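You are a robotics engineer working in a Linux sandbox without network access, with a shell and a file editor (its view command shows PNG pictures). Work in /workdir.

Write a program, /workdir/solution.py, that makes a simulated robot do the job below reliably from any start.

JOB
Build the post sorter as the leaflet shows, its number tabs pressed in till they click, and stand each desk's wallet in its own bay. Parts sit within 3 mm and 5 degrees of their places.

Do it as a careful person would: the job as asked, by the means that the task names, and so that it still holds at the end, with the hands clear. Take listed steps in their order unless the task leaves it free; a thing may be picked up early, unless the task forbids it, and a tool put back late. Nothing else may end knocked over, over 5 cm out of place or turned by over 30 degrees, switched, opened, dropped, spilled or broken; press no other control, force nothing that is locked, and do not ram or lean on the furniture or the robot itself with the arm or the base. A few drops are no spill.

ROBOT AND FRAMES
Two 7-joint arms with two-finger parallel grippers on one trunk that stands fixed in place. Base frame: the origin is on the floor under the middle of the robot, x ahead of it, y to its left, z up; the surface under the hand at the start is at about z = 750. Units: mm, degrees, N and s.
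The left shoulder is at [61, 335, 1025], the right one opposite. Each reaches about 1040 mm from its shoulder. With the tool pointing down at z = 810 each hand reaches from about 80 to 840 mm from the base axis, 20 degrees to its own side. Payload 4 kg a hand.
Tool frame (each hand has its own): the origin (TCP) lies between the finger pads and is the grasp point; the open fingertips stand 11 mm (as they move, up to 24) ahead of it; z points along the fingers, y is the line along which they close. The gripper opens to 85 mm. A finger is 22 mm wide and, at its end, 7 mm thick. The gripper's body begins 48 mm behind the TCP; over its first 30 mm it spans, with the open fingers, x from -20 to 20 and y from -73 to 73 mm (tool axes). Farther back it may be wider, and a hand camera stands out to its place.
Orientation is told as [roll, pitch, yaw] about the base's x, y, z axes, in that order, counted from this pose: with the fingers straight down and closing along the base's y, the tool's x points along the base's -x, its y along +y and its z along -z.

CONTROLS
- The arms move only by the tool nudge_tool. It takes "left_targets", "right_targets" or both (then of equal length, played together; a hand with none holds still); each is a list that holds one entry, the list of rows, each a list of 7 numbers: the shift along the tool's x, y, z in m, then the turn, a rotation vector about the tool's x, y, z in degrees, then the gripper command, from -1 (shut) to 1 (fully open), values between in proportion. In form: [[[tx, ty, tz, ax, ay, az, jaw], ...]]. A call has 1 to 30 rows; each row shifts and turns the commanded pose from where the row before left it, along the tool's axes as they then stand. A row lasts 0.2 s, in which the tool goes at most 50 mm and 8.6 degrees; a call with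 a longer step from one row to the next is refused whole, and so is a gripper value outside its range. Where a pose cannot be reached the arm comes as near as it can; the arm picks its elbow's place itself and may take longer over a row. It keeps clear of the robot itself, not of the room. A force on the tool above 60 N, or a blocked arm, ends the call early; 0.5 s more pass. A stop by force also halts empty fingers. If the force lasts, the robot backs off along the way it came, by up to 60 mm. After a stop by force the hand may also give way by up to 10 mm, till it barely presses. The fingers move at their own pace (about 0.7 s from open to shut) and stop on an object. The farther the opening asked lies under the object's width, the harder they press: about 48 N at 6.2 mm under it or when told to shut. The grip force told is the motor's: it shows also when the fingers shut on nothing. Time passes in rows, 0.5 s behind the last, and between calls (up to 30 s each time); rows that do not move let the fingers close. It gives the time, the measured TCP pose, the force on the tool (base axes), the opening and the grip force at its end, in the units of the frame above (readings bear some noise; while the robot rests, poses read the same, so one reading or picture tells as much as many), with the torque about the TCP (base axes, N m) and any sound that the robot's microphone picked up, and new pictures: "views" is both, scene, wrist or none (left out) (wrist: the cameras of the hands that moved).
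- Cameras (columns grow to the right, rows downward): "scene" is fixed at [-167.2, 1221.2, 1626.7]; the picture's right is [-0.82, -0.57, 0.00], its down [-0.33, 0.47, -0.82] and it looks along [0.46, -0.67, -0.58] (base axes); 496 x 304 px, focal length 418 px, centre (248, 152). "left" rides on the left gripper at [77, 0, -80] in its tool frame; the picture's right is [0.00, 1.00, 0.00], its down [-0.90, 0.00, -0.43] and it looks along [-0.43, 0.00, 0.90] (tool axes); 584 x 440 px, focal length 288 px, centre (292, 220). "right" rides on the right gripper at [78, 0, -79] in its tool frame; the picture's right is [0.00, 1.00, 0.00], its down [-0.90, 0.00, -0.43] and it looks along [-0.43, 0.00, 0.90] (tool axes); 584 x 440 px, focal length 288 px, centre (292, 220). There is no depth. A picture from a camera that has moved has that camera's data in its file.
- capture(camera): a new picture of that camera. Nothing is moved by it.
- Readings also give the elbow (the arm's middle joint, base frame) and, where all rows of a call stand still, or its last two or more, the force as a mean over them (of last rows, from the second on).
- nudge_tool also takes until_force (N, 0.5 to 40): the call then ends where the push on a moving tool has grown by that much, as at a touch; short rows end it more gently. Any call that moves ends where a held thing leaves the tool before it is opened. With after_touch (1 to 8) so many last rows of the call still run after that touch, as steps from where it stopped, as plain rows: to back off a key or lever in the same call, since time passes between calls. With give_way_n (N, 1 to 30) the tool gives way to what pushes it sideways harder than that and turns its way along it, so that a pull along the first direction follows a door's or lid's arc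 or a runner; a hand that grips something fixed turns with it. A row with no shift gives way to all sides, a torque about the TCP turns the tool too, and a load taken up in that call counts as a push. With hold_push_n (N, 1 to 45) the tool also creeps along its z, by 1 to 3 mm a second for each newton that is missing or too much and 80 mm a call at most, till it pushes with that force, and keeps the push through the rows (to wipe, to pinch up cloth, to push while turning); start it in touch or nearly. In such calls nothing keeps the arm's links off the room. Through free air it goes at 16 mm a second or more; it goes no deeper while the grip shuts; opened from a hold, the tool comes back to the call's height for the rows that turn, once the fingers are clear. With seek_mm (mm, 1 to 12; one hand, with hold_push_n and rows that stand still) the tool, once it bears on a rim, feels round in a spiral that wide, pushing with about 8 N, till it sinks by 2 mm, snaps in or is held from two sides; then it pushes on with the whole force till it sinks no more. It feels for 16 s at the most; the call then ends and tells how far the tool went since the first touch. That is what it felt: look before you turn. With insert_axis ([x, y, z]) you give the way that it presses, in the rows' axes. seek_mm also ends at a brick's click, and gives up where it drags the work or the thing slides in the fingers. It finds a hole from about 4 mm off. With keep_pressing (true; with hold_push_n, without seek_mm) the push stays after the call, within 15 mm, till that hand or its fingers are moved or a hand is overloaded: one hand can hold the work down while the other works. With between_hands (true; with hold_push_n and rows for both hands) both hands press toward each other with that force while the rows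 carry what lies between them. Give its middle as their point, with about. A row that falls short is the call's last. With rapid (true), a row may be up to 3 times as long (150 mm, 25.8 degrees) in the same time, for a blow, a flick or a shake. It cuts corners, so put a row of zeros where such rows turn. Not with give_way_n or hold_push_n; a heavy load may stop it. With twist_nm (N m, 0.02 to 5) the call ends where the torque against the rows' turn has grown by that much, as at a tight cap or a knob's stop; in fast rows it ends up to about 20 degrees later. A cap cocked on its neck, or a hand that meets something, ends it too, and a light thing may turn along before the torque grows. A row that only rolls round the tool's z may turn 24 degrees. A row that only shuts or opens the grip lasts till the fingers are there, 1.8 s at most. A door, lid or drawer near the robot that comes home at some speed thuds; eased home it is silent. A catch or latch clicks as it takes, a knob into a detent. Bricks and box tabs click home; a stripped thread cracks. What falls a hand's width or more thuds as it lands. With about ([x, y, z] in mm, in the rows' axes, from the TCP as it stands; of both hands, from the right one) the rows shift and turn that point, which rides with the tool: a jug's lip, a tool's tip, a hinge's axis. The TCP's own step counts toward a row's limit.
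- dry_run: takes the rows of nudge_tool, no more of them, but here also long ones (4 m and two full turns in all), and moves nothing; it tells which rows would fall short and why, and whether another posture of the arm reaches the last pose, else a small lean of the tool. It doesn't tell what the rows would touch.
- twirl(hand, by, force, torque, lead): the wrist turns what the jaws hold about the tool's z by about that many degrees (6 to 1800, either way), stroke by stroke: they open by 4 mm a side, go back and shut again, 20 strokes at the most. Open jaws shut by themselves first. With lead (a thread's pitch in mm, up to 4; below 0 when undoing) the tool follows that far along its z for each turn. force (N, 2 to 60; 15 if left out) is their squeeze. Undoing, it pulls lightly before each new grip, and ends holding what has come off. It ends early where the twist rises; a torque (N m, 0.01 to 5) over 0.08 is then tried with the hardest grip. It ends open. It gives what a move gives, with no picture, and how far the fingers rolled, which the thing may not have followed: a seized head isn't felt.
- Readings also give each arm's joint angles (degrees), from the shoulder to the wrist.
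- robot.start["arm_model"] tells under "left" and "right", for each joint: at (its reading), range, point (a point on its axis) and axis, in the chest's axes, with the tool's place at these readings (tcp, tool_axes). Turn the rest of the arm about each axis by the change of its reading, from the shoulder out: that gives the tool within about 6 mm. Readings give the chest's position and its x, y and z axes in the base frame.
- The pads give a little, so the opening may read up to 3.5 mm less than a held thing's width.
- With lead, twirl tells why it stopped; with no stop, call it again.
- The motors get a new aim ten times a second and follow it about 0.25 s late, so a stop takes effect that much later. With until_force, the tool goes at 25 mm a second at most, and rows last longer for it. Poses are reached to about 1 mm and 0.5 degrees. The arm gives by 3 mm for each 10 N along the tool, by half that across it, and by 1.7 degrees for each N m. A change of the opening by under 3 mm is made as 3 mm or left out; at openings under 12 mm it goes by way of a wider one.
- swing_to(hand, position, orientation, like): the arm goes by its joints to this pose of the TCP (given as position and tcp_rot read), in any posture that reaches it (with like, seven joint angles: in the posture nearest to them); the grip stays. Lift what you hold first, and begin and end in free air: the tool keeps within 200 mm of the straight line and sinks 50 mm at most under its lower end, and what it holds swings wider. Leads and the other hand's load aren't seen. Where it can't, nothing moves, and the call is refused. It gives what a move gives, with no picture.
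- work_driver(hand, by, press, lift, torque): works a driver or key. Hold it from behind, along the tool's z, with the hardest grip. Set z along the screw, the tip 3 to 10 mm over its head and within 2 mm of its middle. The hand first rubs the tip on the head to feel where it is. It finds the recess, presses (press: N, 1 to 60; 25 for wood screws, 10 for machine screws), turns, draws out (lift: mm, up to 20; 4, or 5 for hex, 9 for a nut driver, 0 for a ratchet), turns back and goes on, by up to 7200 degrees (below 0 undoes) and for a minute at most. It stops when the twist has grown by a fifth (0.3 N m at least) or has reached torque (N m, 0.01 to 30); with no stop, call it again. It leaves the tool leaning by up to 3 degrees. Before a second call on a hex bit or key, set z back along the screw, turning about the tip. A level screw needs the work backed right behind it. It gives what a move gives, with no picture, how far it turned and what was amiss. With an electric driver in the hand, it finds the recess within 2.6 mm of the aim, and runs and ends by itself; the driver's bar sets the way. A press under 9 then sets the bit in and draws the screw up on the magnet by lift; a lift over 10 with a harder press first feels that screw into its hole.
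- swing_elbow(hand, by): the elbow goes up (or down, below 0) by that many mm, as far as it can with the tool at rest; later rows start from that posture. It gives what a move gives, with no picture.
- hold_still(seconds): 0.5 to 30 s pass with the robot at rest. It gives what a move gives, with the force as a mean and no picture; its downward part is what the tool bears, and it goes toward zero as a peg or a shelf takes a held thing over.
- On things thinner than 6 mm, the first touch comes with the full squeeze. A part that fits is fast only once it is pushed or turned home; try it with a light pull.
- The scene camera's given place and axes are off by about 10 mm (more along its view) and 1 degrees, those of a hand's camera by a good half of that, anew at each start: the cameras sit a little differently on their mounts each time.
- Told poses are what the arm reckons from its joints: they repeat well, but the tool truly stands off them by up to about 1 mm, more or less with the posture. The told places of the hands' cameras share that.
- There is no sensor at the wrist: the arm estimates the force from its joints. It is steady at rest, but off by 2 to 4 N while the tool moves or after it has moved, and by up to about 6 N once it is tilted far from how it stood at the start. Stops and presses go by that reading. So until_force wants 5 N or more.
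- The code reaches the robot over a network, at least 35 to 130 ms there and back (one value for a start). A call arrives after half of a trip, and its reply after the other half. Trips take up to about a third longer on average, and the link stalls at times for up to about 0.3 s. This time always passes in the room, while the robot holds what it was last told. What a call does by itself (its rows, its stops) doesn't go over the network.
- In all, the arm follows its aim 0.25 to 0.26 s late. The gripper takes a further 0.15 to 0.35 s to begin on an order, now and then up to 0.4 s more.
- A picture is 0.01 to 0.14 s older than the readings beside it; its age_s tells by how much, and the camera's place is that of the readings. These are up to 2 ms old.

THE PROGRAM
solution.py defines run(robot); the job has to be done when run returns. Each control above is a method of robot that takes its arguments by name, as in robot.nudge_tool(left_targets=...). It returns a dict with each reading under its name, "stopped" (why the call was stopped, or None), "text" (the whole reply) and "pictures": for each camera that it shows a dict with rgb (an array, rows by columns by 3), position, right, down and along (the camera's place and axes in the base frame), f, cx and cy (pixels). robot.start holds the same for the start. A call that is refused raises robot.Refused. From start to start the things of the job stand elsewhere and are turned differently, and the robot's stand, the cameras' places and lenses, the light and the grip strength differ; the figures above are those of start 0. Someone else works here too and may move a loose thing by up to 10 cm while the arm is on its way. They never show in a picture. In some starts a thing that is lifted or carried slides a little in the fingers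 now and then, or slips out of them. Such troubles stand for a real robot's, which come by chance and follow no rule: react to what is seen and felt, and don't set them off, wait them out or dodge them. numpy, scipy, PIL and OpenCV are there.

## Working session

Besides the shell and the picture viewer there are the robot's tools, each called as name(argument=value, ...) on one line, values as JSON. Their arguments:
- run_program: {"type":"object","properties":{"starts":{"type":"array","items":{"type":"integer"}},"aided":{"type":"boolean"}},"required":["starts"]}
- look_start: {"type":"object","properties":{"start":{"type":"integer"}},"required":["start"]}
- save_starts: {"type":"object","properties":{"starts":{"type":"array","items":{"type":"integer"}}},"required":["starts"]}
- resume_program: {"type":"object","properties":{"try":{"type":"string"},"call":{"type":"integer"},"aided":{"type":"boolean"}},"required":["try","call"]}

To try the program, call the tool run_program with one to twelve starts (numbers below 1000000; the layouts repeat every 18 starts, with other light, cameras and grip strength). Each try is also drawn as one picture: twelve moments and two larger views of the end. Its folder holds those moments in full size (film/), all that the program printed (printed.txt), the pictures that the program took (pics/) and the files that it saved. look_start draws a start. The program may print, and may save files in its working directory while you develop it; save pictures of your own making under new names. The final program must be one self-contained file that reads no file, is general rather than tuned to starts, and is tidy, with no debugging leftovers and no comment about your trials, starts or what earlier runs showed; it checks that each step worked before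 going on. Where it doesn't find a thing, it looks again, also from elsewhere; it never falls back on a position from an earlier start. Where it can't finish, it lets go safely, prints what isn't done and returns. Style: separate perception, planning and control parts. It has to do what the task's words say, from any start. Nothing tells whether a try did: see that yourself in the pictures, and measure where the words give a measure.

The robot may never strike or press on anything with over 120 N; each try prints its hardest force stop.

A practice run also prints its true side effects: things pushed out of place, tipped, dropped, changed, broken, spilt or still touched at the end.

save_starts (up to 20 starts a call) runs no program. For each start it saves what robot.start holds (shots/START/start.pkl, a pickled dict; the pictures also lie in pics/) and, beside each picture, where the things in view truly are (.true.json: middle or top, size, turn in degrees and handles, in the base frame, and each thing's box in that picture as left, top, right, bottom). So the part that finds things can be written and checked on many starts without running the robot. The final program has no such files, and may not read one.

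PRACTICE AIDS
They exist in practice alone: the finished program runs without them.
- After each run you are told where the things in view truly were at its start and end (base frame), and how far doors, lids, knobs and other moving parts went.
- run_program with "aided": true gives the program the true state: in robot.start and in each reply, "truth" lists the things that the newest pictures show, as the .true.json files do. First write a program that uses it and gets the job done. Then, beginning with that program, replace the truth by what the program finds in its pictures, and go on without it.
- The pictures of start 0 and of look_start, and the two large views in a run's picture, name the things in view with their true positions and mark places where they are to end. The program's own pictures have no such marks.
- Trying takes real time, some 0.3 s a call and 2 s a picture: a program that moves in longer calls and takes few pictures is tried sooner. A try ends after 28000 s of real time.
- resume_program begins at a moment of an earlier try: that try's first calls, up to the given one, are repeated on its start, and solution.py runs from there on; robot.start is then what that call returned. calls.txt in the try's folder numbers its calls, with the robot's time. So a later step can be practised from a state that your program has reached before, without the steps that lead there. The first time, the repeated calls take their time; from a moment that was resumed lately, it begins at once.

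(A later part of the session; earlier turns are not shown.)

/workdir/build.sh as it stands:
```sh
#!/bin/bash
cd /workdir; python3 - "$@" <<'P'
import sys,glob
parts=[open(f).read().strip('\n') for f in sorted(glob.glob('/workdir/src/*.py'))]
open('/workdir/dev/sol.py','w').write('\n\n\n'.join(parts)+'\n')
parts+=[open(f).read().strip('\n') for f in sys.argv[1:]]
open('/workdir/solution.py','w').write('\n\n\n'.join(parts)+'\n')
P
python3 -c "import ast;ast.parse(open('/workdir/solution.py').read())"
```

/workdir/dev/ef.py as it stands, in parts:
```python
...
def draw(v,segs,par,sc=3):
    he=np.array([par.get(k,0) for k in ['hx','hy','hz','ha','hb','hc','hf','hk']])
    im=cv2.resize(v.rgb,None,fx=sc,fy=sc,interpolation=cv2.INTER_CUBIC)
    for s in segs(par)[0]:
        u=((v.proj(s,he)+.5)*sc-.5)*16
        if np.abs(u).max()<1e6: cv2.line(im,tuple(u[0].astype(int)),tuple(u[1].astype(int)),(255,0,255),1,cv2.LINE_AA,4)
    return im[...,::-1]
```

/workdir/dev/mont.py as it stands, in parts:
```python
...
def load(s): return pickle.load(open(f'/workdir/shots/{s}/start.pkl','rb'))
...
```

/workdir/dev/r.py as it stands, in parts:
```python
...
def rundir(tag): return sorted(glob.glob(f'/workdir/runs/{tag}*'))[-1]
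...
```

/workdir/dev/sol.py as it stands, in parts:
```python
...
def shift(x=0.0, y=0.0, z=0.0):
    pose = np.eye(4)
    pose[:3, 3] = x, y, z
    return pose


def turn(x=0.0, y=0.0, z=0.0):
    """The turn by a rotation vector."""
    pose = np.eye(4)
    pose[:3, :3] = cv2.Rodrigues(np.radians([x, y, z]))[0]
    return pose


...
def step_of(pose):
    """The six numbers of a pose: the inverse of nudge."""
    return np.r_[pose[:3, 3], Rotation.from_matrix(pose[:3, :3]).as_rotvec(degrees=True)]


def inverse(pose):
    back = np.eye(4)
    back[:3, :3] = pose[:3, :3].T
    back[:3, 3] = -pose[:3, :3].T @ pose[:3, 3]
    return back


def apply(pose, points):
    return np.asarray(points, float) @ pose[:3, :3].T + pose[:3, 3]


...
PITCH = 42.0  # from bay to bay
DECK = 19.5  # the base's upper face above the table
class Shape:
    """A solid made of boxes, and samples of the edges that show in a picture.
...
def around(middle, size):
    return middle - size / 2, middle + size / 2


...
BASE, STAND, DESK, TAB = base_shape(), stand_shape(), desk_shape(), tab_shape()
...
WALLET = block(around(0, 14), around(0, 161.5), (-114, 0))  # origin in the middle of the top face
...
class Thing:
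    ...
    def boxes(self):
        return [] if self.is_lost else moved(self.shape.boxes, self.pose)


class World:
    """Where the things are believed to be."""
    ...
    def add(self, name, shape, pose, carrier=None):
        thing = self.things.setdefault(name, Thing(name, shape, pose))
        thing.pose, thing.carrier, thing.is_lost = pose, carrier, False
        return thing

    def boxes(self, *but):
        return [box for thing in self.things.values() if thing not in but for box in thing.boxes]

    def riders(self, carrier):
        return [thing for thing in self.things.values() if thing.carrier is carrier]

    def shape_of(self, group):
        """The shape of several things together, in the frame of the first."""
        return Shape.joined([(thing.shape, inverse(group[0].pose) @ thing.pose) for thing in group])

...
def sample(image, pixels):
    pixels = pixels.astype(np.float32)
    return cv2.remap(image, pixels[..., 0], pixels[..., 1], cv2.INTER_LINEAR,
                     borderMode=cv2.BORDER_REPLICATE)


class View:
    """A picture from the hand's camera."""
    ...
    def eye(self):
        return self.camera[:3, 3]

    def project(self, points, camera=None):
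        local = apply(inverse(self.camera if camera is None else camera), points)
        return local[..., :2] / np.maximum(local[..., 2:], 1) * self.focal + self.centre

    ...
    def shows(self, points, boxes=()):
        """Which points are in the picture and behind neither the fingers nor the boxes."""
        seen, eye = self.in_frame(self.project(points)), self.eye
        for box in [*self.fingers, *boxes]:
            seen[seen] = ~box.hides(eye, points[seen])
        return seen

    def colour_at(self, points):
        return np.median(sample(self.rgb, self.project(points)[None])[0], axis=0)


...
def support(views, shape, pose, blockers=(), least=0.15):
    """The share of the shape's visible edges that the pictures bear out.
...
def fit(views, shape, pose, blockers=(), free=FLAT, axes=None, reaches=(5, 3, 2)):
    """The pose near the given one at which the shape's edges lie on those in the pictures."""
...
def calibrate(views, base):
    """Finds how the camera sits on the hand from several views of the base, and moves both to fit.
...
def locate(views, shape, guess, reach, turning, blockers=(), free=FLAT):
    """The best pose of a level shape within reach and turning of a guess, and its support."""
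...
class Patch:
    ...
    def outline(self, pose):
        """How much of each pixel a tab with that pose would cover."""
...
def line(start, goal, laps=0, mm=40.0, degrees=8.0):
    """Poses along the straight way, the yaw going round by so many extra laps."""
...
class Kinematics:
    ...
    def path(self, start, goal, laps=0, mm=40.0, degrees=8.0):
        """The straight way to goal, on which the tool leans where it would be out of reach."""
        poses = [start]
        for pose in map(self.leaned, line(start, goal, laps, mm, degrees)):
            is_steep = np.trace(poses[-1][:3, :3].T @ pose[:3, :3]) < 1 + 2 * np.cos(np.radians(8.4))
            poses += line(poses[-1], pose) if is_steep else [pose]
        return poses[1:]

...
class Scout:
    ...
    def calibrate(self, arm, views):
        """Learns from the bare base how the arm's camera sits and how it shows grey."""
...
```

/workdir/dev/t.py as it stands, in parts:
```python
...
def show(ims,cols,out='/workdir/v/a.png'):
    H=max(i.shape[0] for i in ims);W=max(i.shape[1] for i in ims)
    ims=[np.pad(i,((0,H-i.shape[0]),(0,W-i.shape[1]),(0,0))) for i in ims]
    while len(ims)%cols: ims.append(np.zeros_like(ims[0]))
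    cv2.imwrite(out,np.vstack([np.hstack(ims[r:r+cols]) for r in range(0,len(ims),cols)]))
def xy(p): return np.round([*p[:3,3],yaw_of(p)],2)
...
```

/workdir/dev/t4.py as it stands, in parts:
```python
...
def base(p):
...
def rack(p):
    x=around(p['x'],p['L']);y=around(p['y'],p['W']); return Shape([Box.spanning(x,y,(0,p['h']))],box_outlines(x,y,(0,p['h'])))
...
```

View /workdir/v/a.png

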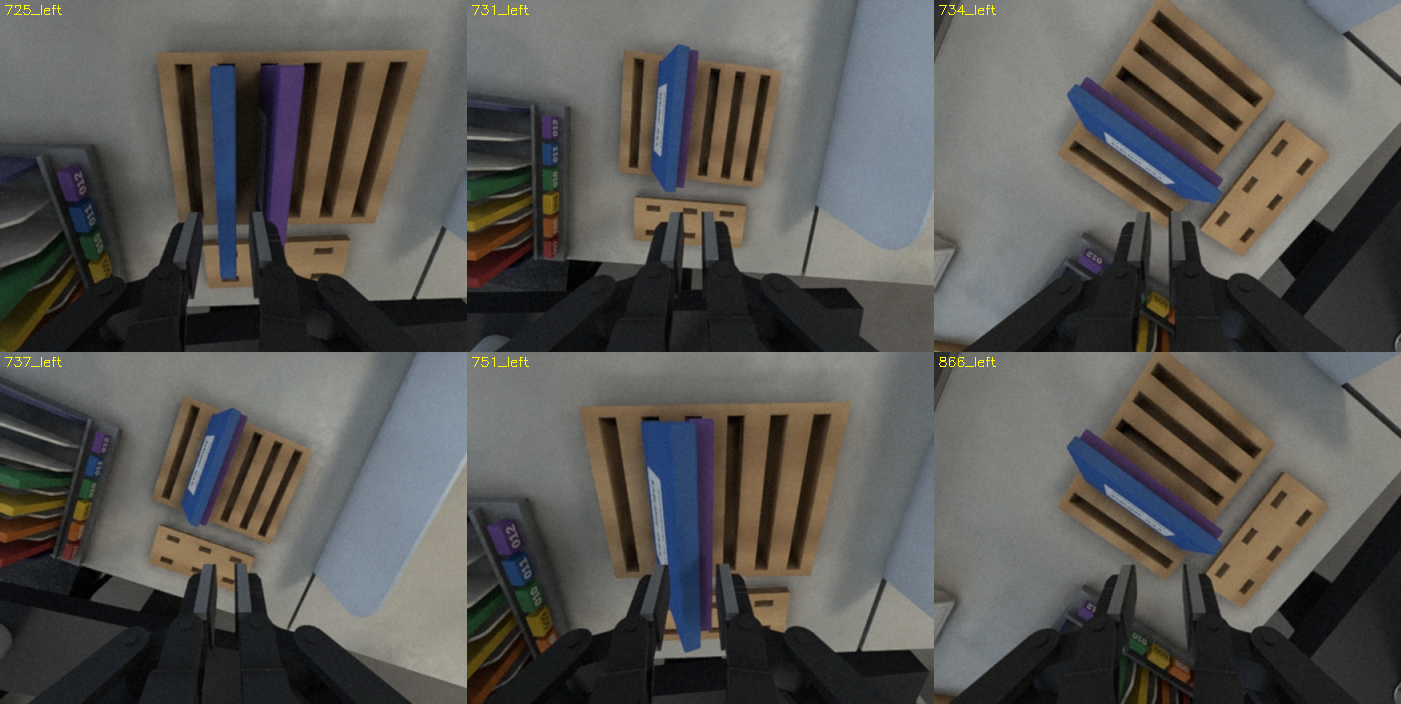

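```bash
cd /workdir && cat src/30_kinematics.py; cat dev/t55.py; cat dev/r.py
```

```text
# ======================================================================================
# Planning: the arm's joints and the tool's paths
# ======================================================================================

REACH = 720.0  # from the shoulder to the wrist, with the elbow still a little bent
PARKED = np.array([-44, 18, 0, 75, 0, 87, 0])  # joint angles: high up, at the arm's own side


def line(start, goal, laps=0, mm=40.0, degrees=8.0):
    """Poses along the straight way, the yaw going round by so many extra laps."""
    yaws = [yaw_of(pose @ DOWN) for pose in (start, goal)]
    leans = [step_of(turn(z=-yaw) @ pose @ DOWN)[3:] for yaw, pose in zip(yaws, (start, goal))]
    swing = wrap(yaws[1] - yaws[0]) + 360 * laps
    turning = abs(swing) + np.linalg.norm(leans[1] - leans[0])
    count = int(np.ceil(max(distance(start, goal) / mm, turning / degrees, 1e-6)))
    shares = np.arange(1, count + 1) / count
    if count > 3:  # start and end gently
        speeds = np.r_[0.35, 0.7, np.ones(count - 2), 0.7, 0.35]
        shares = np.cumsum(speeds) / speeds.sum()
    return [place(*(start[:3, 3] + s * (goal[:3, 3] - start[:3, 3])), yaws[0] + s * swing)
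            @ turn(*(leans[0] + s * (leans[1] - leans[0]))) @ DOWN for s in shares]


def straightened(tool):
    return place(*tool[:3, 3], yaw_of(tool @ DOWN)) @ DOWN


class Kinematics:
    """Foretells how the joints will move along a path of the tool."""

    def __init__(self, start, side):
        model = start["arm_model"][side]
        chest = shift(*start["chest position"])
        self.rest = np.array(model["at"], float)
        self.limits = np.array(model["range"], float)
        self.limits[:4] = (-125, 125), (-40, 110), (-120, 120), (15, self.limits[3, 1])  # elbow up and bent
        self.limits[5, 0] = 10  # the wrist bent too
        self.points = apply(chest, model["point"])
        self.axes = np.array(model["axis"], float)
        self.tool = chest @ shift(*model["tcp"])
        self.tool[:3, :3] = Rotation.from_matrix(np.array(model["tool_axes"]).T).as_matrix()
        self.shoulder = self.points[1]
        self.wrist = apply(inverse(self.tool), self.points[5])

    def within_reach(self, pose):
        return 245 < np.linalg.norm(apply(pose, self.wrist) - self.shoulder) < REACH

    def leaned(self, pose):
        """The pose, leaned toward the shoulder as far as the arm's length asks."""
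        for _ in range(4):
            tip, wrist = pose[:3, 3], apply(pose, self.wrist)
            span = np.linalg.norm(wrist - self.shoulder)
            if span < REACH + 0.1:
                break
            axis = np.cross(wrist - tip, self.shoulder - wrist) / span
            lean = turn(*np.degrees((span - REACH) * axis / (axis @ axis)))
            pose = shift(*tip) @ lean @ shift(*-tip) @ pose
        return pose

    def path(self, start, goal, laps=0, mm=40.0, degrees=8.0):
        """The straight way to goal, on which the tool leans where it would be out of reach."""
        poses = [start]
        for pose in map(self.leaned, line(start, goal, laps, mm, degrees)):
            is_steep = np.trace(poses[-1][:3, :3].T @ pose[:3, :3]) < 1 + 2 * np.cos(np.radians(8.4))
            poses += line(poses[-1], pose) if is_steep else [pose]
        return poses[1:]

    def forward(self, joints):
        """The tool's pose and its Jacobian (m and rad per rad)."""
        pose, points, axes = np.eye(4), [], []
        for point, axis, angle in zip(self.points, self.axes, joints - self.rest):
            points.append(apply(pose, point))
            axes.append(pose[:3, :3] @ axis)
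            hinge = turn(*(axis * angle))
            hinge[:3, 3] = point - hinge[:3, :3] @ point
            pose = pose @ hinge
        pose = pose @ self.tool
        levers = (pose[:3, 3] - np.array(points)) / 1000
        return pose, np.c_[np.cross(axes, levers), axes].T

    def spare(self, joints):
        """How far each joint is from its limits, in degrees; the last needs only half the room."""
        return np.minimum(joints - self.limits[:, 0], self.limits[:, 1] - joints) * (1, 1, 1, 1, 1, 1, 2)

    def follow(self, joints, path):
        """The joints at the path's end, and the least room to a limit that they approach on the way."""
        joints, room, at_first = np.array(joints, float), np.inf, self.spare(joints)
        for goal in path:
            for _ in range(8):
                pose, jacobian = self.forward(joints)
                spin = cv2.Rodrigues(goal[:3, :3] @ pose[:3, :3].T)[0].ravel()
                miss = np.r_[(goal[:3, 3] - pose[:3, 3]) / 1000, spin]
                if np.abs(miss).max() < 0.002:
                    break
                damped = jacobian @ jacobian.T + 1e-4 * np.eye(6)
                joints += np.degrees(jacobian.T @ np.linalg.solve(damped, miss))
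            else:
                return joints, -np.inf
            spare = self.spare(joints)
            room = np.min(spare, initial=room, where=spare < at_first - 1)
        return joints, room

    def parked(self):
        return Posture(self, PARKED, self.forward(PARKED)[0])

    def joints_for(self, tool):
        """The joints with which the arm comes to that pose from where it parks."""
        return self.follow(PARKED, line(self.parked().tool, tool))[0]

    def best_laps(self, joints, start, goal):
        """The way round to goal that leaves the joints the most room: laps, end joints, room."""
        best = None
        for laps in (0, -1, 1):
            path = self.path(start, goal, laps)
            if laps and len(path) > 56:
                continue
            end, room = self.follow(joints, path[1::2] + path[-1:])
            worth = min(room, 15) - 2 * abs(laps)
            if best is None or worth > best[0]:
                best = worth, laps, end, room
            if worth >= 13:
                break
        return best[1:]


@dataclass
class Posture:
    kinematics: Kinematics
    joints: np.ndarray
    tool: np.ndarray
from r import *
import re
for d in sorted(glob.glob('/workdir/runs/0'+sys.argv[1]+'*')):
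    try: C=pickle.load(open(d+'/log.pkl','rb'))[1]
    except Exception: continue
    C={c[0]:c for c in C}; T=open(d+'/trace.txt').read().split('\n'); takes=sum(' take ' in l and 'tilt' in l for l in T)
    for i,l in enumerate(T):
        if 'slipped' not in l: continue
        m=next(m for x in T[:i][::-1] if (m:=re.match(r'  (\d+) (?:take|grasp) (.*) (left|right) tilt (\d+)',x))); n0=int(m[1]); h=m[3]; n=n0
        while C[n][1]=='capture' or (C[n][3][h+'_finger_force']>8 and C[n][3][h+'_width']>1.5): n+=1
        a,b=C[n0][3],C[n][3]
        print(d[-11:],m[2],'tilt',m[4],'F',a[h+'_finger_force'],'calls',n-n0,'dt',round(b['time']-a['time'],1),'moved',np.subtract(b[h+'_position'],a[h+'_position']).round(),'w',a[h+'_width'],b[h+'_width'],b[h+'_finger_force'],'left the tool' in (b['stopped'] or ''),b.get('heard',''))
from t import *
import os
def rundir(tag): return sorted(glob.glob(f'/workdir/runs/{tag}*'))[-1]
def runlog(tag):
    d=rundir(tag); LOG,CALLS=pickle.load(open(d+'/log.pkl','rb')); [LOG.extend(pickle.load(open(f,'rb'))) for f in sorted(glob.glob(d+'/log?.pkl'))]; return d,LOG,CALLS
def view_of(d,e,off=0):
    if 'pic' in e: pic={**e['pic'],'rgb':cv2.imdecode(e['pic']['rgb'],1)}
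    else:
        f=sorted(glob.glob(d+'/pics/*left.png'))[1:][[x['n'] for x in runlog(os.path.basename(d))[1]].index(e['n'])]
        pic=json.load(open(f[:-3]+'json')); pic['rgb']=cv2.imread(f)[...,::-1]
    v=View(pic,e['tool'],e['width'],e['mount'],e.get('grey')); v.raw=pic['rgb']; v.things={k:(getattr(sol,s) if s else None,p) for k,(p,s) in e['things'].items()}; v.n=e['n']; v.load=e['load']
    return v
def views(tag):
    d,LOG,_=runlog(tag); return {e['n']:view_of(d,e) for e in LOG}
def overlay(v,names=None,sc=2,crop=None):
    items=[(s,p) for k,(s,p) in v.things.items() if s is not None and len(s.points) and (names is None or any(n in k for n in names))]
    im=None; raw=v.raw
    im=cv2.resize(v.raw,None,fx=sc,fy=sc,interpolation=cv2.INTER_CUBIC)[...,::-1].copy()
    allb=[b.grown(-.3) for k,(s,p) in v.things.items() if s is not None for b in moved(s.boxes,p)]
    for shape,pose in items:
        P=apply(pose,shape.points); seen=v.shows(P,allb)
        for u in v.project(P[seen]): cv2.circle(im,tuple((((u+.5)*sc-.5)*16).astype(int)),10,(255,0,255),-1,cv2.LINE_AA,4)
    for k,(s,p) in v.things.items():
        if 'tab' in k and (names is None or any(n in k for n in names)):
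            for b in moved(s.boxes,p):
                h=cv2.convexHull((((v.project(apply(b.pose,b.half*CORNERS))+.5)*sc-.5)*16).astype(np.int32)); cv2.polylines(im,[h],True,(255,255,0),1,cv2.LINE_AA,4)
    if crop: im=im[int(crop[1]*sc):int(crop[3]*sc),int(crop[0]*sc):int(crop[2]*sc)]
    cv2.putText(im,str(v.n),(4,18),0,.6,(0,255,0),2)
    return im
if __name__=='__main__':
    tag,cols,sc,names=sys.argv[1],int(sys.argv[2]),float(sys.argv[3]),sys.argv[4]
    d,LOG,_=runlog(tag); L={e['n']:e for e in LOG}; ims=[]
    for a in sys.argv[5:]:
        n,*c=a.split(':'); ims.append(overlay(view_of(d,L[int(n)]),None if names=='*' else names.split(','),sc,tuple(map(int,c[0].split(','))) if c else None))
    show(ims,cols)
```

```bash
cd /workdir/dev && for t in 19 22 26 28 29; do python3 t55.py $t 2>&1 | grep -v " tab " | cut -c1-170 | head -20; done; cat t.py | head -40
```

```text
022_start27 divider 3 tilt 0 F 35.2 calls 1 dt 1.5 moved [  0.   0. 126.] w 4.1 0.0 31.7 True 
022_start30 rail tilt 0 F 35.1 calls 1 dt 1.3 moved [  0.   1. 125.] w 12.2 4.2 0.1 True 
022_start31 divider 4 tilt 0 F 39.8 calls 1 dt 1.6 moved [ -0.   0. 126.] w 4.0 0.0 35.6 True 
022_start31 rail tilt 0 F 33.1 calls 1 dt 1.2 moved [ 0.  0. 95.] w 11.9 4.0 0.1 True 
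022_start33 left end wall tilt 0 F 47.7 calls 1 dt 1.6 moved [ -0.   0. 122.] w 6.0 0.0 39.4 True 
022_start34 blue wallet tilt 15 F 13.6 calls 1 dt 1.4 moved [ 0.  0. 88.] w 13.6 10.0 0.1 True 
026_start43 divider 2 tilt 0 F 39.6 calls 1 dt 1.6 moved [  0.   0. 132.] w 4.0 0.0 35.2 True 
026_start43 rail tilt 0 F 33.2 calls 1 dt 1.7 moved [  0.   0. 136.] w 12.0 4.0 0.0 True 
026_start43 blue wallet tilt 0 F 18.3 calls 1 dt 1.4 moved [ 0.  0. 89.] w 13.6 10.0 0.1 True 
026_start43 blue wallet tilt 0 F 17.2 calls 1 dt 1.4 moved [-0.  0. 88.] w 13.6 9.2 0.0 True 
028_start52 rail tilt 0 F 36.6 calls 1 dt 1.5 moved [-0. -0. 94.] w 12.0 2.8 0.0 True 
028_start56 blue wallet tilt 0 F 21.2 calls 1 dt 1.3 moved [-1.  0. 90.] w 13.6 10.0 0.0 True 
029_start59 divider 2 tilt 0 F 43.5 calls 1 dt 1.5 moved [  0.   0. 121.] w 4.0 0.0 38.1 True 
029_start59 blue wallet tilt 0 F 21.3 calls 1 dt 1.9 moved [ -1.   0. 169.] w 13.6 9.9 0.1 True 
029_start69 left end wall tilt 0 F 39.0 calls 1 dt 1.6 moved [ -1.   0. 122.] w 6.1 0.0 31.7 True 
import sys,pickle,json,time,glob
sys.path.insert(0,'/workdir/dev')
from sol import *
import sol
def truth(S):
    d={}
    for f in glob.glob(f'/workdir/shots/{S}/pics/*.true.json'):
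        j=json.load(open(f)); j=j if isinstance(j,list) else j.get('things',j)
        for t in j: d[(t['name'],tuple(t.get('centre',t.get('middle'))))]=t
    return list(d.values())
def load(S,mount=None):
    log=pickle.load(open(f'/workdir/data/{S}.pkl','rb') if isinstance(S,int) else open(S,'rb'))
    mount=np.eye(4) if mount is None else mount
    vs=[]; grey=np.ones(3)
    for e in log:
        v=View(e[1],e[2],e[3],mount,grey); v.raw=e[1]['rgb']; v.tag=e[0]; vs.append(v)
    return vs
def draw(v,items,sc=2,crop=None,block=()):
    im=cv2.resize(v.raw,None,fx=sc,fy=sc,interpolation=cv2.INTER_CUBIC)[...,::-1].copy()
    for shape,pose in items:
        P=apply(pose,shape.points); seen=v.shows(P,[*[b.grown(-.3) for b in moved(shape.boxes,pose)],*block])
        for u in v.project(P[seen]): cv2.circle(im,tuple((((u+.5)*sc-.5)*16).astype(int)),12,(255,0,255),-1,cv2.LINE_AA,4)
    if crop is not None:
        c=(np.array(crop)*sc).astype(int); im=np.pad(im,((400*sc,400*sc),(400*sc,400*sc),(0,0)))[c[1]+400*sc:c[3]+400*sc,c[0]+400*sc:c[2]+400*sc]
    return im
def show(ims,cols,out='/workdir/v/a.png'):
    H=max(i.shape[0] for i in ims);W=max(i.shape[1] for i in ims)
    ims=[np.pad(i,((0,H-i.shape[0]),(0,W-i.shape[1]),(0,0))) for i in ims]
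    while len(ims)%cols: ims.append(np.zeros_like(ims[0]))
    cv2.imwrite(out,np.vstack([np.hstack(ims[r:r+cols]) for r in range(0,len(ims),cols)]))
def xy(p): return np.round([*p[:3,3],yaw_of(p)],2)
np.set_printoptions(suppress=True,linewidth=200,precision=2)
def cal(S):
    m,b=pickle.load(open('/workdir/data/cal.pkl','rb'))[S]; vs=load(S,m.copy()); vs[0].grey[:]=vs[1].colour_at(apply(b,[[x,y,DECK] for x in (-105,-63,-21,21,63,105) for y in (-30,0,30)])); return vs,b
def geofit(views,make,par,pose,names,free=(0,1,5),block=(),reaches=(5,3,2,2)):
    """make(par)->(Shape) with same sample count for small changes"""
    par=dict(par)
    for r in reaches:
        sh=make(par); obs=[]
        for v in views:
```

```bash
cd /workdir && for d in runs/0{19,22,26,28,29,30,31,34}_*; do f=$d/trace.txt; [ -f $f ] || f=$d/printed.txt; s=$(grep slipped $f | cut -d: -f1 | tr '\n' ';'); [ -n "$s" ] && echo "$(basename $d): $s"; done | head -60
```

```text
019_start0: divider 3;red tab;yellow tab;green tab;red wallet;
022_start27: divider 3;
022_start30: rail;orange tab;purple tab;
022_start31: divider 4;rail;orange tab;yellow tab;green tab;
022_start33: left end wall;red tab;
022_start34: purple tab;blue wallet;
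026_start36: orange tab;
026_start43: divider 2;rail;blue wallet;blue wallet;
026_start44: green tab;
026_start47: green tab;
028_start39: green tab;
028_start52: rail;red tab;
028_start55: yellow tab;blue tab;
028_start56: blue wallet;
029_start59: divider 2;blue wallet;
029_start65: yellow tab;yellow tab;
029_start69: left end wall;
030_start75: rail;purple tab;orange tab;
030_start78: red wallet;
030_start79: purple tab;
030_start81: divider 4;
034_start85: purple tab;blue wallet;
034_start86: divider 5;green wallet;
034_start87: blue tab;
034_start89: left end wall;right end wall;
034_start91: divider 3;
```

```bash
cd /workdir
cat > dev/u1.py <<'E'
from r import *
def pics(tag, side='left'):
    d=rundir(tag); fs=sorted(glob.glob(d+f'/pics/*_{side}.png'),key=lambda f:int(os.path.basename(f).split('_')[0]))
    return {int(os.path.basename(f).split('_')[0]):f for f in fs}
CAM=np.eye(4); CAM[:3,:3]=Rotation.from_matrix(np.array([[0,1,0],[-.9,0,-.43],[-.43,0,.9]]).T).as_matrix(); CAM[:3,3]=77,0,-80
def pview(f,mount,grey=None,width=85):
    pic=json.load(open(f[:-3]+'json')); pic['rgb']=cv2.imread(f)[...,::-1]
    v=View(pic,np.eye(4),width,mount,grey); v=View(pic,v.told@inverse(CAM),width,mount,grey); v.raw=pic['rgb']; return v
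def world_of(d):
    w=World()
    for name, sh, pose, _ in d['things']: w.add(name, getattr(sol,sh), pose)
    for name, _, _, c in d['things']: w[name].carrier = c and w[c]
    return w
if __name__=='__main__':
  for S,ref in ((85,'029_start67'),(89,'028_start53'),(91,'028_start55')):
    n,d=pickle.load(open(rundir(ref)+'/ck_survey.pkl','rb')); w=world_of(d); base=w['base']; old=base.pose.copy()
    for side in ('left','right'):
        mount=np.eye(4); vs=[pview(f,mount) for k,f in pics(f'034_start{S}',side).items() if 0<k<82]
        vs=[v for v in vs if v.shows(apply(base.pose,BASE.points)).mean()>.4]
        vs=calibrate(vs,base); deck = apply(base.pose, [(PITCH * (k - 2.5), y, DECK) for k in range(6) for y in (-30, 0, 30)])
        d['arms'][side]['mount']=mount; d['arms'][side]['grey']=np.median([v.colour_at(deck) for v in vs],axis=0)
        print(S,side,len(vs),step_of(mount),xy(base.pose),xy(old))
    pickle.dump((n,d),open(f'/workdir/data/ck_{S}.pkl','wb'))
    for r in ('rack of walls','rack of wallets'):
        print(r,xy(w[r].pose),[(t.name,round((inverse(w[r].pose)@t.pose)[0,3])) for t in w.riders(w[r])])
E
./build.sh; cd dev; python3 u1.py 2>&1 | head -30
```

```text
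85 left 12 [ 2.98 -3.16 -3.64  0.35  0.06  0.56] [461.55 235.38 750.    -8.89] [460.27 235.49 750.    -9.05]
85 right 4 [ 1.24 -1.11 -3.97 -0.15  0.31 -0.44] [459.55 235.62 750.    -8.72] [460.27 235.49 750.    -9.05]
rack of walls [628.32 513.64 750.   -71.97] [('left end wall', 33), ('right end wall', -66), ('divider 1', -99), ('divider 2', 0), ('divider 3', -33), ('divider 4', 66), ('divider 5', 99)]
rack of wallets [ 549.44 -114.99  750.     82.43] [('red wallet', -19), ('orange wallet', -95), ('yellow wallet', 95), ('green wallet', -57), ('blue wallet', 57), ('purple wallet', 19)]
89 left 14 [ 3.46 -1.11 -8.03 -0.04 -0.47 -0.39] [580.03 254.37 750.    11.19] [579.81 254.76 750.    11.25]
89 right 4 [-3.42  3.15 -2.39  0.62 -0.23 -0.34] [579.48 255.31 750.    11.52] [579.81 254.76 750.    11.25]
rack of walls [604.55 573.47 750.   -71.9 ] [('left end wall', -66), ('right end wall', 33), ('divider 1', 0), ('divider 2', 66), ('divider 3', -99), ('divider 4', -33), ('divider 5', 99)]
rack of wallets [674.23 -39.83 750.    80.99] [('red wallet', -19), ('orange wallet', -95), ('yellow wallet', 95), ('green wallet', -57), ('blue wallet', 57), ('purple wallet', 19)]
91 left 13 [-0.22  2.99  0.16  0.21 -0.12 -0.36] [590.39 359.63 750.   -85.8 ] [590.71 360.49 750.   -85.33]
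91 right 4 [ 2.51 -0.64  0.71 -0.54  0.08 -0.21] [591.86 359.77 750.   -85.76] [590.71 360.49 750.   -85.33]
rack of walls [ 554.03  695.86  750.   -111.45] [('left end wall', -66), ('right end wall', 33), ('divider 1', 99), ('divider 2', -33), ('divider 3', 66), ('divider 4', 0), ('divider 5', -99)]
rack of wallets [611.65  74.67 750.   -88.46] [('red wallet', 19), ('orange wallet', 95), ('yellow wallet', -95), ('green wallet', 57), ('blue wallet', -57), ('purple wallet', -19)]
```

```bash
cd /workdir/dev && sed -n 40,70p t.py; cat > u2.py <<'E'
from u1 import *
def case(S,ns,width):
    d=pickle.load(open(f'/workdir/data/ck_{S}.pkl','rb'))[1]; w=world_of(d); P=pics(f'034_start{S}'); a=d['arms']['left']
    return w,[pview(P[n],a['mount'],a['grey'],width) for n in ns]
def rectified(v,pose,z,X,Y,sc=4):
    x,y=np.meshgrid(np.arange(X[0],X[1],1/sc),np.arange(Y[1],Y[0],-1/sc))
    return sample(v.rgb,v.project(apply(pose,np.stack([x,y,0*x+z],-1))))
if __name__=='__main__':
    ims=[]
    for S,n,r,z in ((91,167,'rack of walls',17.7),(91,195,'rack of walls',17.7),(85,725,'rack of wallets',30),(85,751,'rack of wallets',30)):
        w,vs=case(S,[n],22); rack=w[r]; p=fit(vs,rack.shape,rack.pose); print(xy(p),xy(rack.pose))
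        im=rectified(vs[0],p,z,(-130,130),(-110,110),2.5)[...,::-1].astype(np.uint8).copy()
        for k in range(-100,101,20):
            cv2.line(im,(0,int((110-k)*2.5)),(12,int((110-k)*2.5)),(0,0,255)); cv2.putText(im,str(k),(14,int((110-k)*2.5)+4),0,.35,(0,0,255))
        ims.append(im)
    show(ims,2)
E
python3 u2.py | head
```

```text
        for v in views:
            P=apply(pose,sh.points); seen=v.shows(P,[*[b.grown(-.3) for b in moved(sh.boxes,pose)],*block]); idx=np.flatnonzero(seen)
            if len(idx)==0: continue
            px,ac,f=find_edges(v,P[idx],sh.tangents[idx]@pose[:3,:3].T,sh.signs[idx],r); obs.append((v,idx[f],px[f],ac[f]))
        J=[]
        for n in names:
            for eps in (1e-3,-1e-3):
                q=make({**par,n:par[n]+eps}).points
                if q.shape==sh.points.shape: break
            J.append((q-sh.points)/eps)
        J=np.array(J).reshape(len(names),*sh.points.shape)
        def ps(x):
            st=np.zeros(6); st[list(free)]=x[len(names):]; return shift(*pose[:3,3])@nudge(st)@shift(*-pose[:3,3])@pose
        def res(x):
            P=apply(ps(x),sh.points+np.tensordot(x[:len(names)],J,1))
            return np.concatenate([((v.project(P[i])-px)*ac).sum(1) for v,i,px,ac in obs]+[0.02*x])
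        x=least_squares(res,np.zeros(len(names)+len(free)),loss='cauchy',f_scale=max(.4,r/4)).x
        pose=ps(x)
        for n,d in zip(names,x): par[n]+=d
    return par,pose
[ 554.21  696.13  750.   -111.53] [ 554.03  695.86  750.   -111.45]
[ 553.38  694.38  750.   -111.46] [ 554.03  695.86  750.   -111.45]
[ 550.78 -115.71  750.     82.54] [ 549.44 -114.99  750.     82.43]
[ 550.65 -115.94  750.     82.52] [ 549.44 -114.99  750.     82.43]
```

View /workdir/v/a.png

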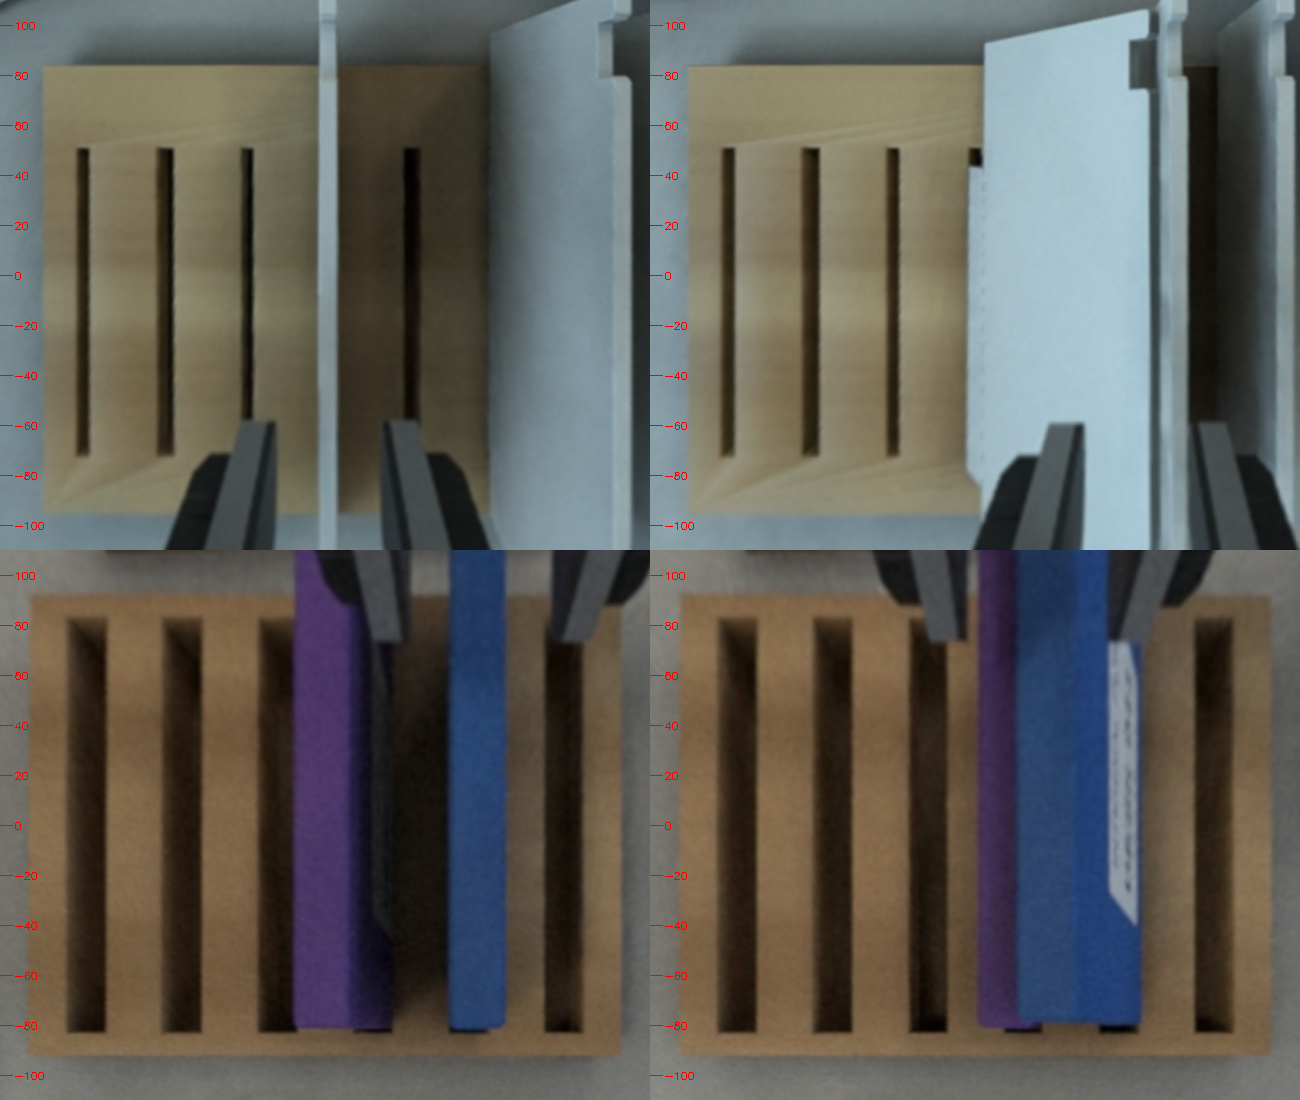

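```bash
cd /workdir/dev && cat > u3.py <<'E'
from u2 import *
def whole_plate(plate):
    """A wall with all of its outline."""
    x = around(0, 2 * plate.boxes[0].half[0])
    run = (96.3, 0), (96.3, -94), (47.5, -94), (47.5, -109), (-71.5, -109), (-71.5, -94), (-96.5, -94), (-96.5, -45.6)
    return Shape(plate.boxes, plate.outlines + [([(side, y, z) for y, z in run], 0) for side in x])
def study(views, shape, seat, rim, blockers, log=None):
    height = -shape.points[:, 2].min()
    def best(guesses, count):
        poses = [fit(views, shape, guess, blockers, range(6), seat) for guess in guesses]
        return sorted(((support(views, shape, pose, blockers, least=0.6), pose) for pose in poses), key=lambda m: -m[0])[:count]
    matches = best([seat @ shift(z=up - height) @ turn(y=lean) @ shift(z=height) for lean in range(-66, 67, 3) for up in ((0, rim) if abs(lean) < 7 else (rim,))], 3)
    print([(round(s,2), step_of(inverse(seat@shift(z=-height))@p@shift(z=-height)).round(1).tolist()) for s,p in matches])
    matches = best([pose @ shift(0, y, z) for _, pose in matches for y in (-14,-7, 0, 7,14) for z in (-7, 0, 7)], 3)
    print([(round(s,2), step_of(inverse(seat@shift(z=-height))@p@shift(z=-height)).round(1).tolist()) for s,p in matches])
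    return matches[0]
CASES={91:([174,177,181],0,'divider 4',['left end wall','right end wall','divider 2','divider 5']),89:([135,139],0,'divider 1',['left end wall']),85:([731,734,737],10,'blue wallet',['red wallet','orange wallet','yellow wallet','green wallet'])}
if __name__=='__main__':
  ims=[]
  for S,(ns,wd,name,gone) in CASES.items():
    w,vs=case(S,ns,wd)
    if S==89: name='right end wall'
    for g in gone: del w.things[g]
    part=w[name]; rack=part.carrier
    for group in ([rack,*w.riders(rack)],[rack,*[r for r in w.riders(rack) if r is not part]],[rack]):
        print(S,len(group),[(round(s,2),step_of(inverse(rack.pose)@p)[[0,1,5]].round(1).tolist()) for p,s in (locate([v],w.shape_of(group),rack.pose,130,30,w.boxes(part,*group)) for v in vs)])
    shape=WALLET if part.shape is WALLET else whole_plate(part.shape)
    t=time.time(); s,p=study(vs,shape,part.pose,26 if shape is WALLET else 14,w.boxes(part)); print(time.time()-t)
    for v in vs:
        c=v.project(apply(p,(0,0,-50))); ims.append(draw(v,[(shape,p)],2,(c[0]-100,c[1]-110,c[0]+100,c[1]+110),w.boxes(part)))
  show(ims,4)
E
python3 u3.py | head -40
```

```text
91 4 [(np.float64(0.59), [1.7, 0.4, 0.0]), (np.float64(0.52), [1.4, 0.6, -0.1]), (np.float64(0.65), [2.0, 0.1, -0.0])]
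91 3 [(np.float64(0.67), [1.6, 0.3, -0.0]), (np.float64(0.65), [1.4, 0.6, -0.2]), (np.float64(0.71), [1.8, 0.0, -0.1])]
91 1 [(np.float64(0.71), [20.3, 0.0, -0.3]), (np.float64(0.76), [1.6, 0.6, -0.1]), (np.float64(0.78), [2.0, -0.1, -0.1])]
[(np.float64(0.87), [0.4, -4.3, 12.7, -1.1, 40.8, -0.1]), (np.float64(0.86), [0.4, -4.4, 12.5, -1.0, 40.8, -0.1]), (np.float64(0.77), [0.5, -4.6, 11.0, -0.3, 39.0, 0.3])]
[(np.float64(0.87), [0.2, -4.4, 12.5, -0.9, 41.0, 0.1]), (np.float64(0.86), [-0.7, -4.1, 12.7, -1.2, 41.6, -0.4]), (np.float64(0.85), [0.4, -4.4, 12.6, -1.1, 40.8, -0.1])]
4.0279014110565186
89 7 [(np.float64(0.7), [-0.2, 0.3, -0.0]), (np.float64(0.44), [65.6, 0.7, -0.0])]
89 6 [(np.float64(0.8), [-0.2, 0.3, -0.0]), (np.float64(0.3), [2.9, -3.6, 3.5])]
89 1 [(np.float64(0.77), [12.5, 0.2, 0.1]), (np.float64(0.39), [32.7, 25.4, 0.0])]
[(np.float64(0.91), [0.9, 1.8, 9.0, 0.1, -20.3, -0.0]), (np.float64(0.56), [1.0, 2.1, 11.2, 1.0, -23.0, -0.6]), (np.float64(0.56), [0.7, 1.8, 18.9, 0.5, -23.2, -0.3])]
[(np.float64(0.9), [1.0, 1.8, 9.0, 0.1, -20.4, -0.0]), (np.float64(0.89), [1.0, 1.8, 8.9, 0.1, -20.4, -0.0]), (np.float64(0.64), [2.2, 2.7, 7.8, 1.1, -24.2, -0.2])]
2.742419481277466
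85 3 [(np.float64(0.52), [-0.9, -1.5, 0.1]), (np.float64(0.45), [-33.9, -2.0, 0.0]), (np.float64(0.52), [-1.2, -1.6, 0.1])]
85 2 [(np.float64(0.63), [-0.9, -1.4, 0.1]), (np.float64(0.53), [-1.7, -1.9, 0.1]), (np.float64(0.65), [-1.2, -1.6, 0.1])]
85 1 [(np.float64(0.91), [-0.9, -1.5, 0.1]), (np.float64(0.91), [-1.5, -2.0, 0.1]), (np.float64(0.88), [-1.1, -1.6, 0.1])]
[(np.float64(0.83), [1.9, 0.1, 20.2, -0.4, -19.4, 0.2]), (np.float64(0.53), [-1.3, 0.5, 29.4, -0.6, -19.5, 0.4]), (np.float64(0.51), [-2.1, -1.7, 35.6, 1.7, -38.4, -0.5])]
[(np.float64(0.84), [1.9, 0.1, 20.2, -0.4, -19.4, 0.2]), (np.float64(0.84), [1.9, 0.1, 20.2, -0.4, -19.4, 0.2]), (np.float64(0.83), [1.9, 0.0, 20.2, -0.4, -19.4, 0.2])]
3.7606215476989746
```

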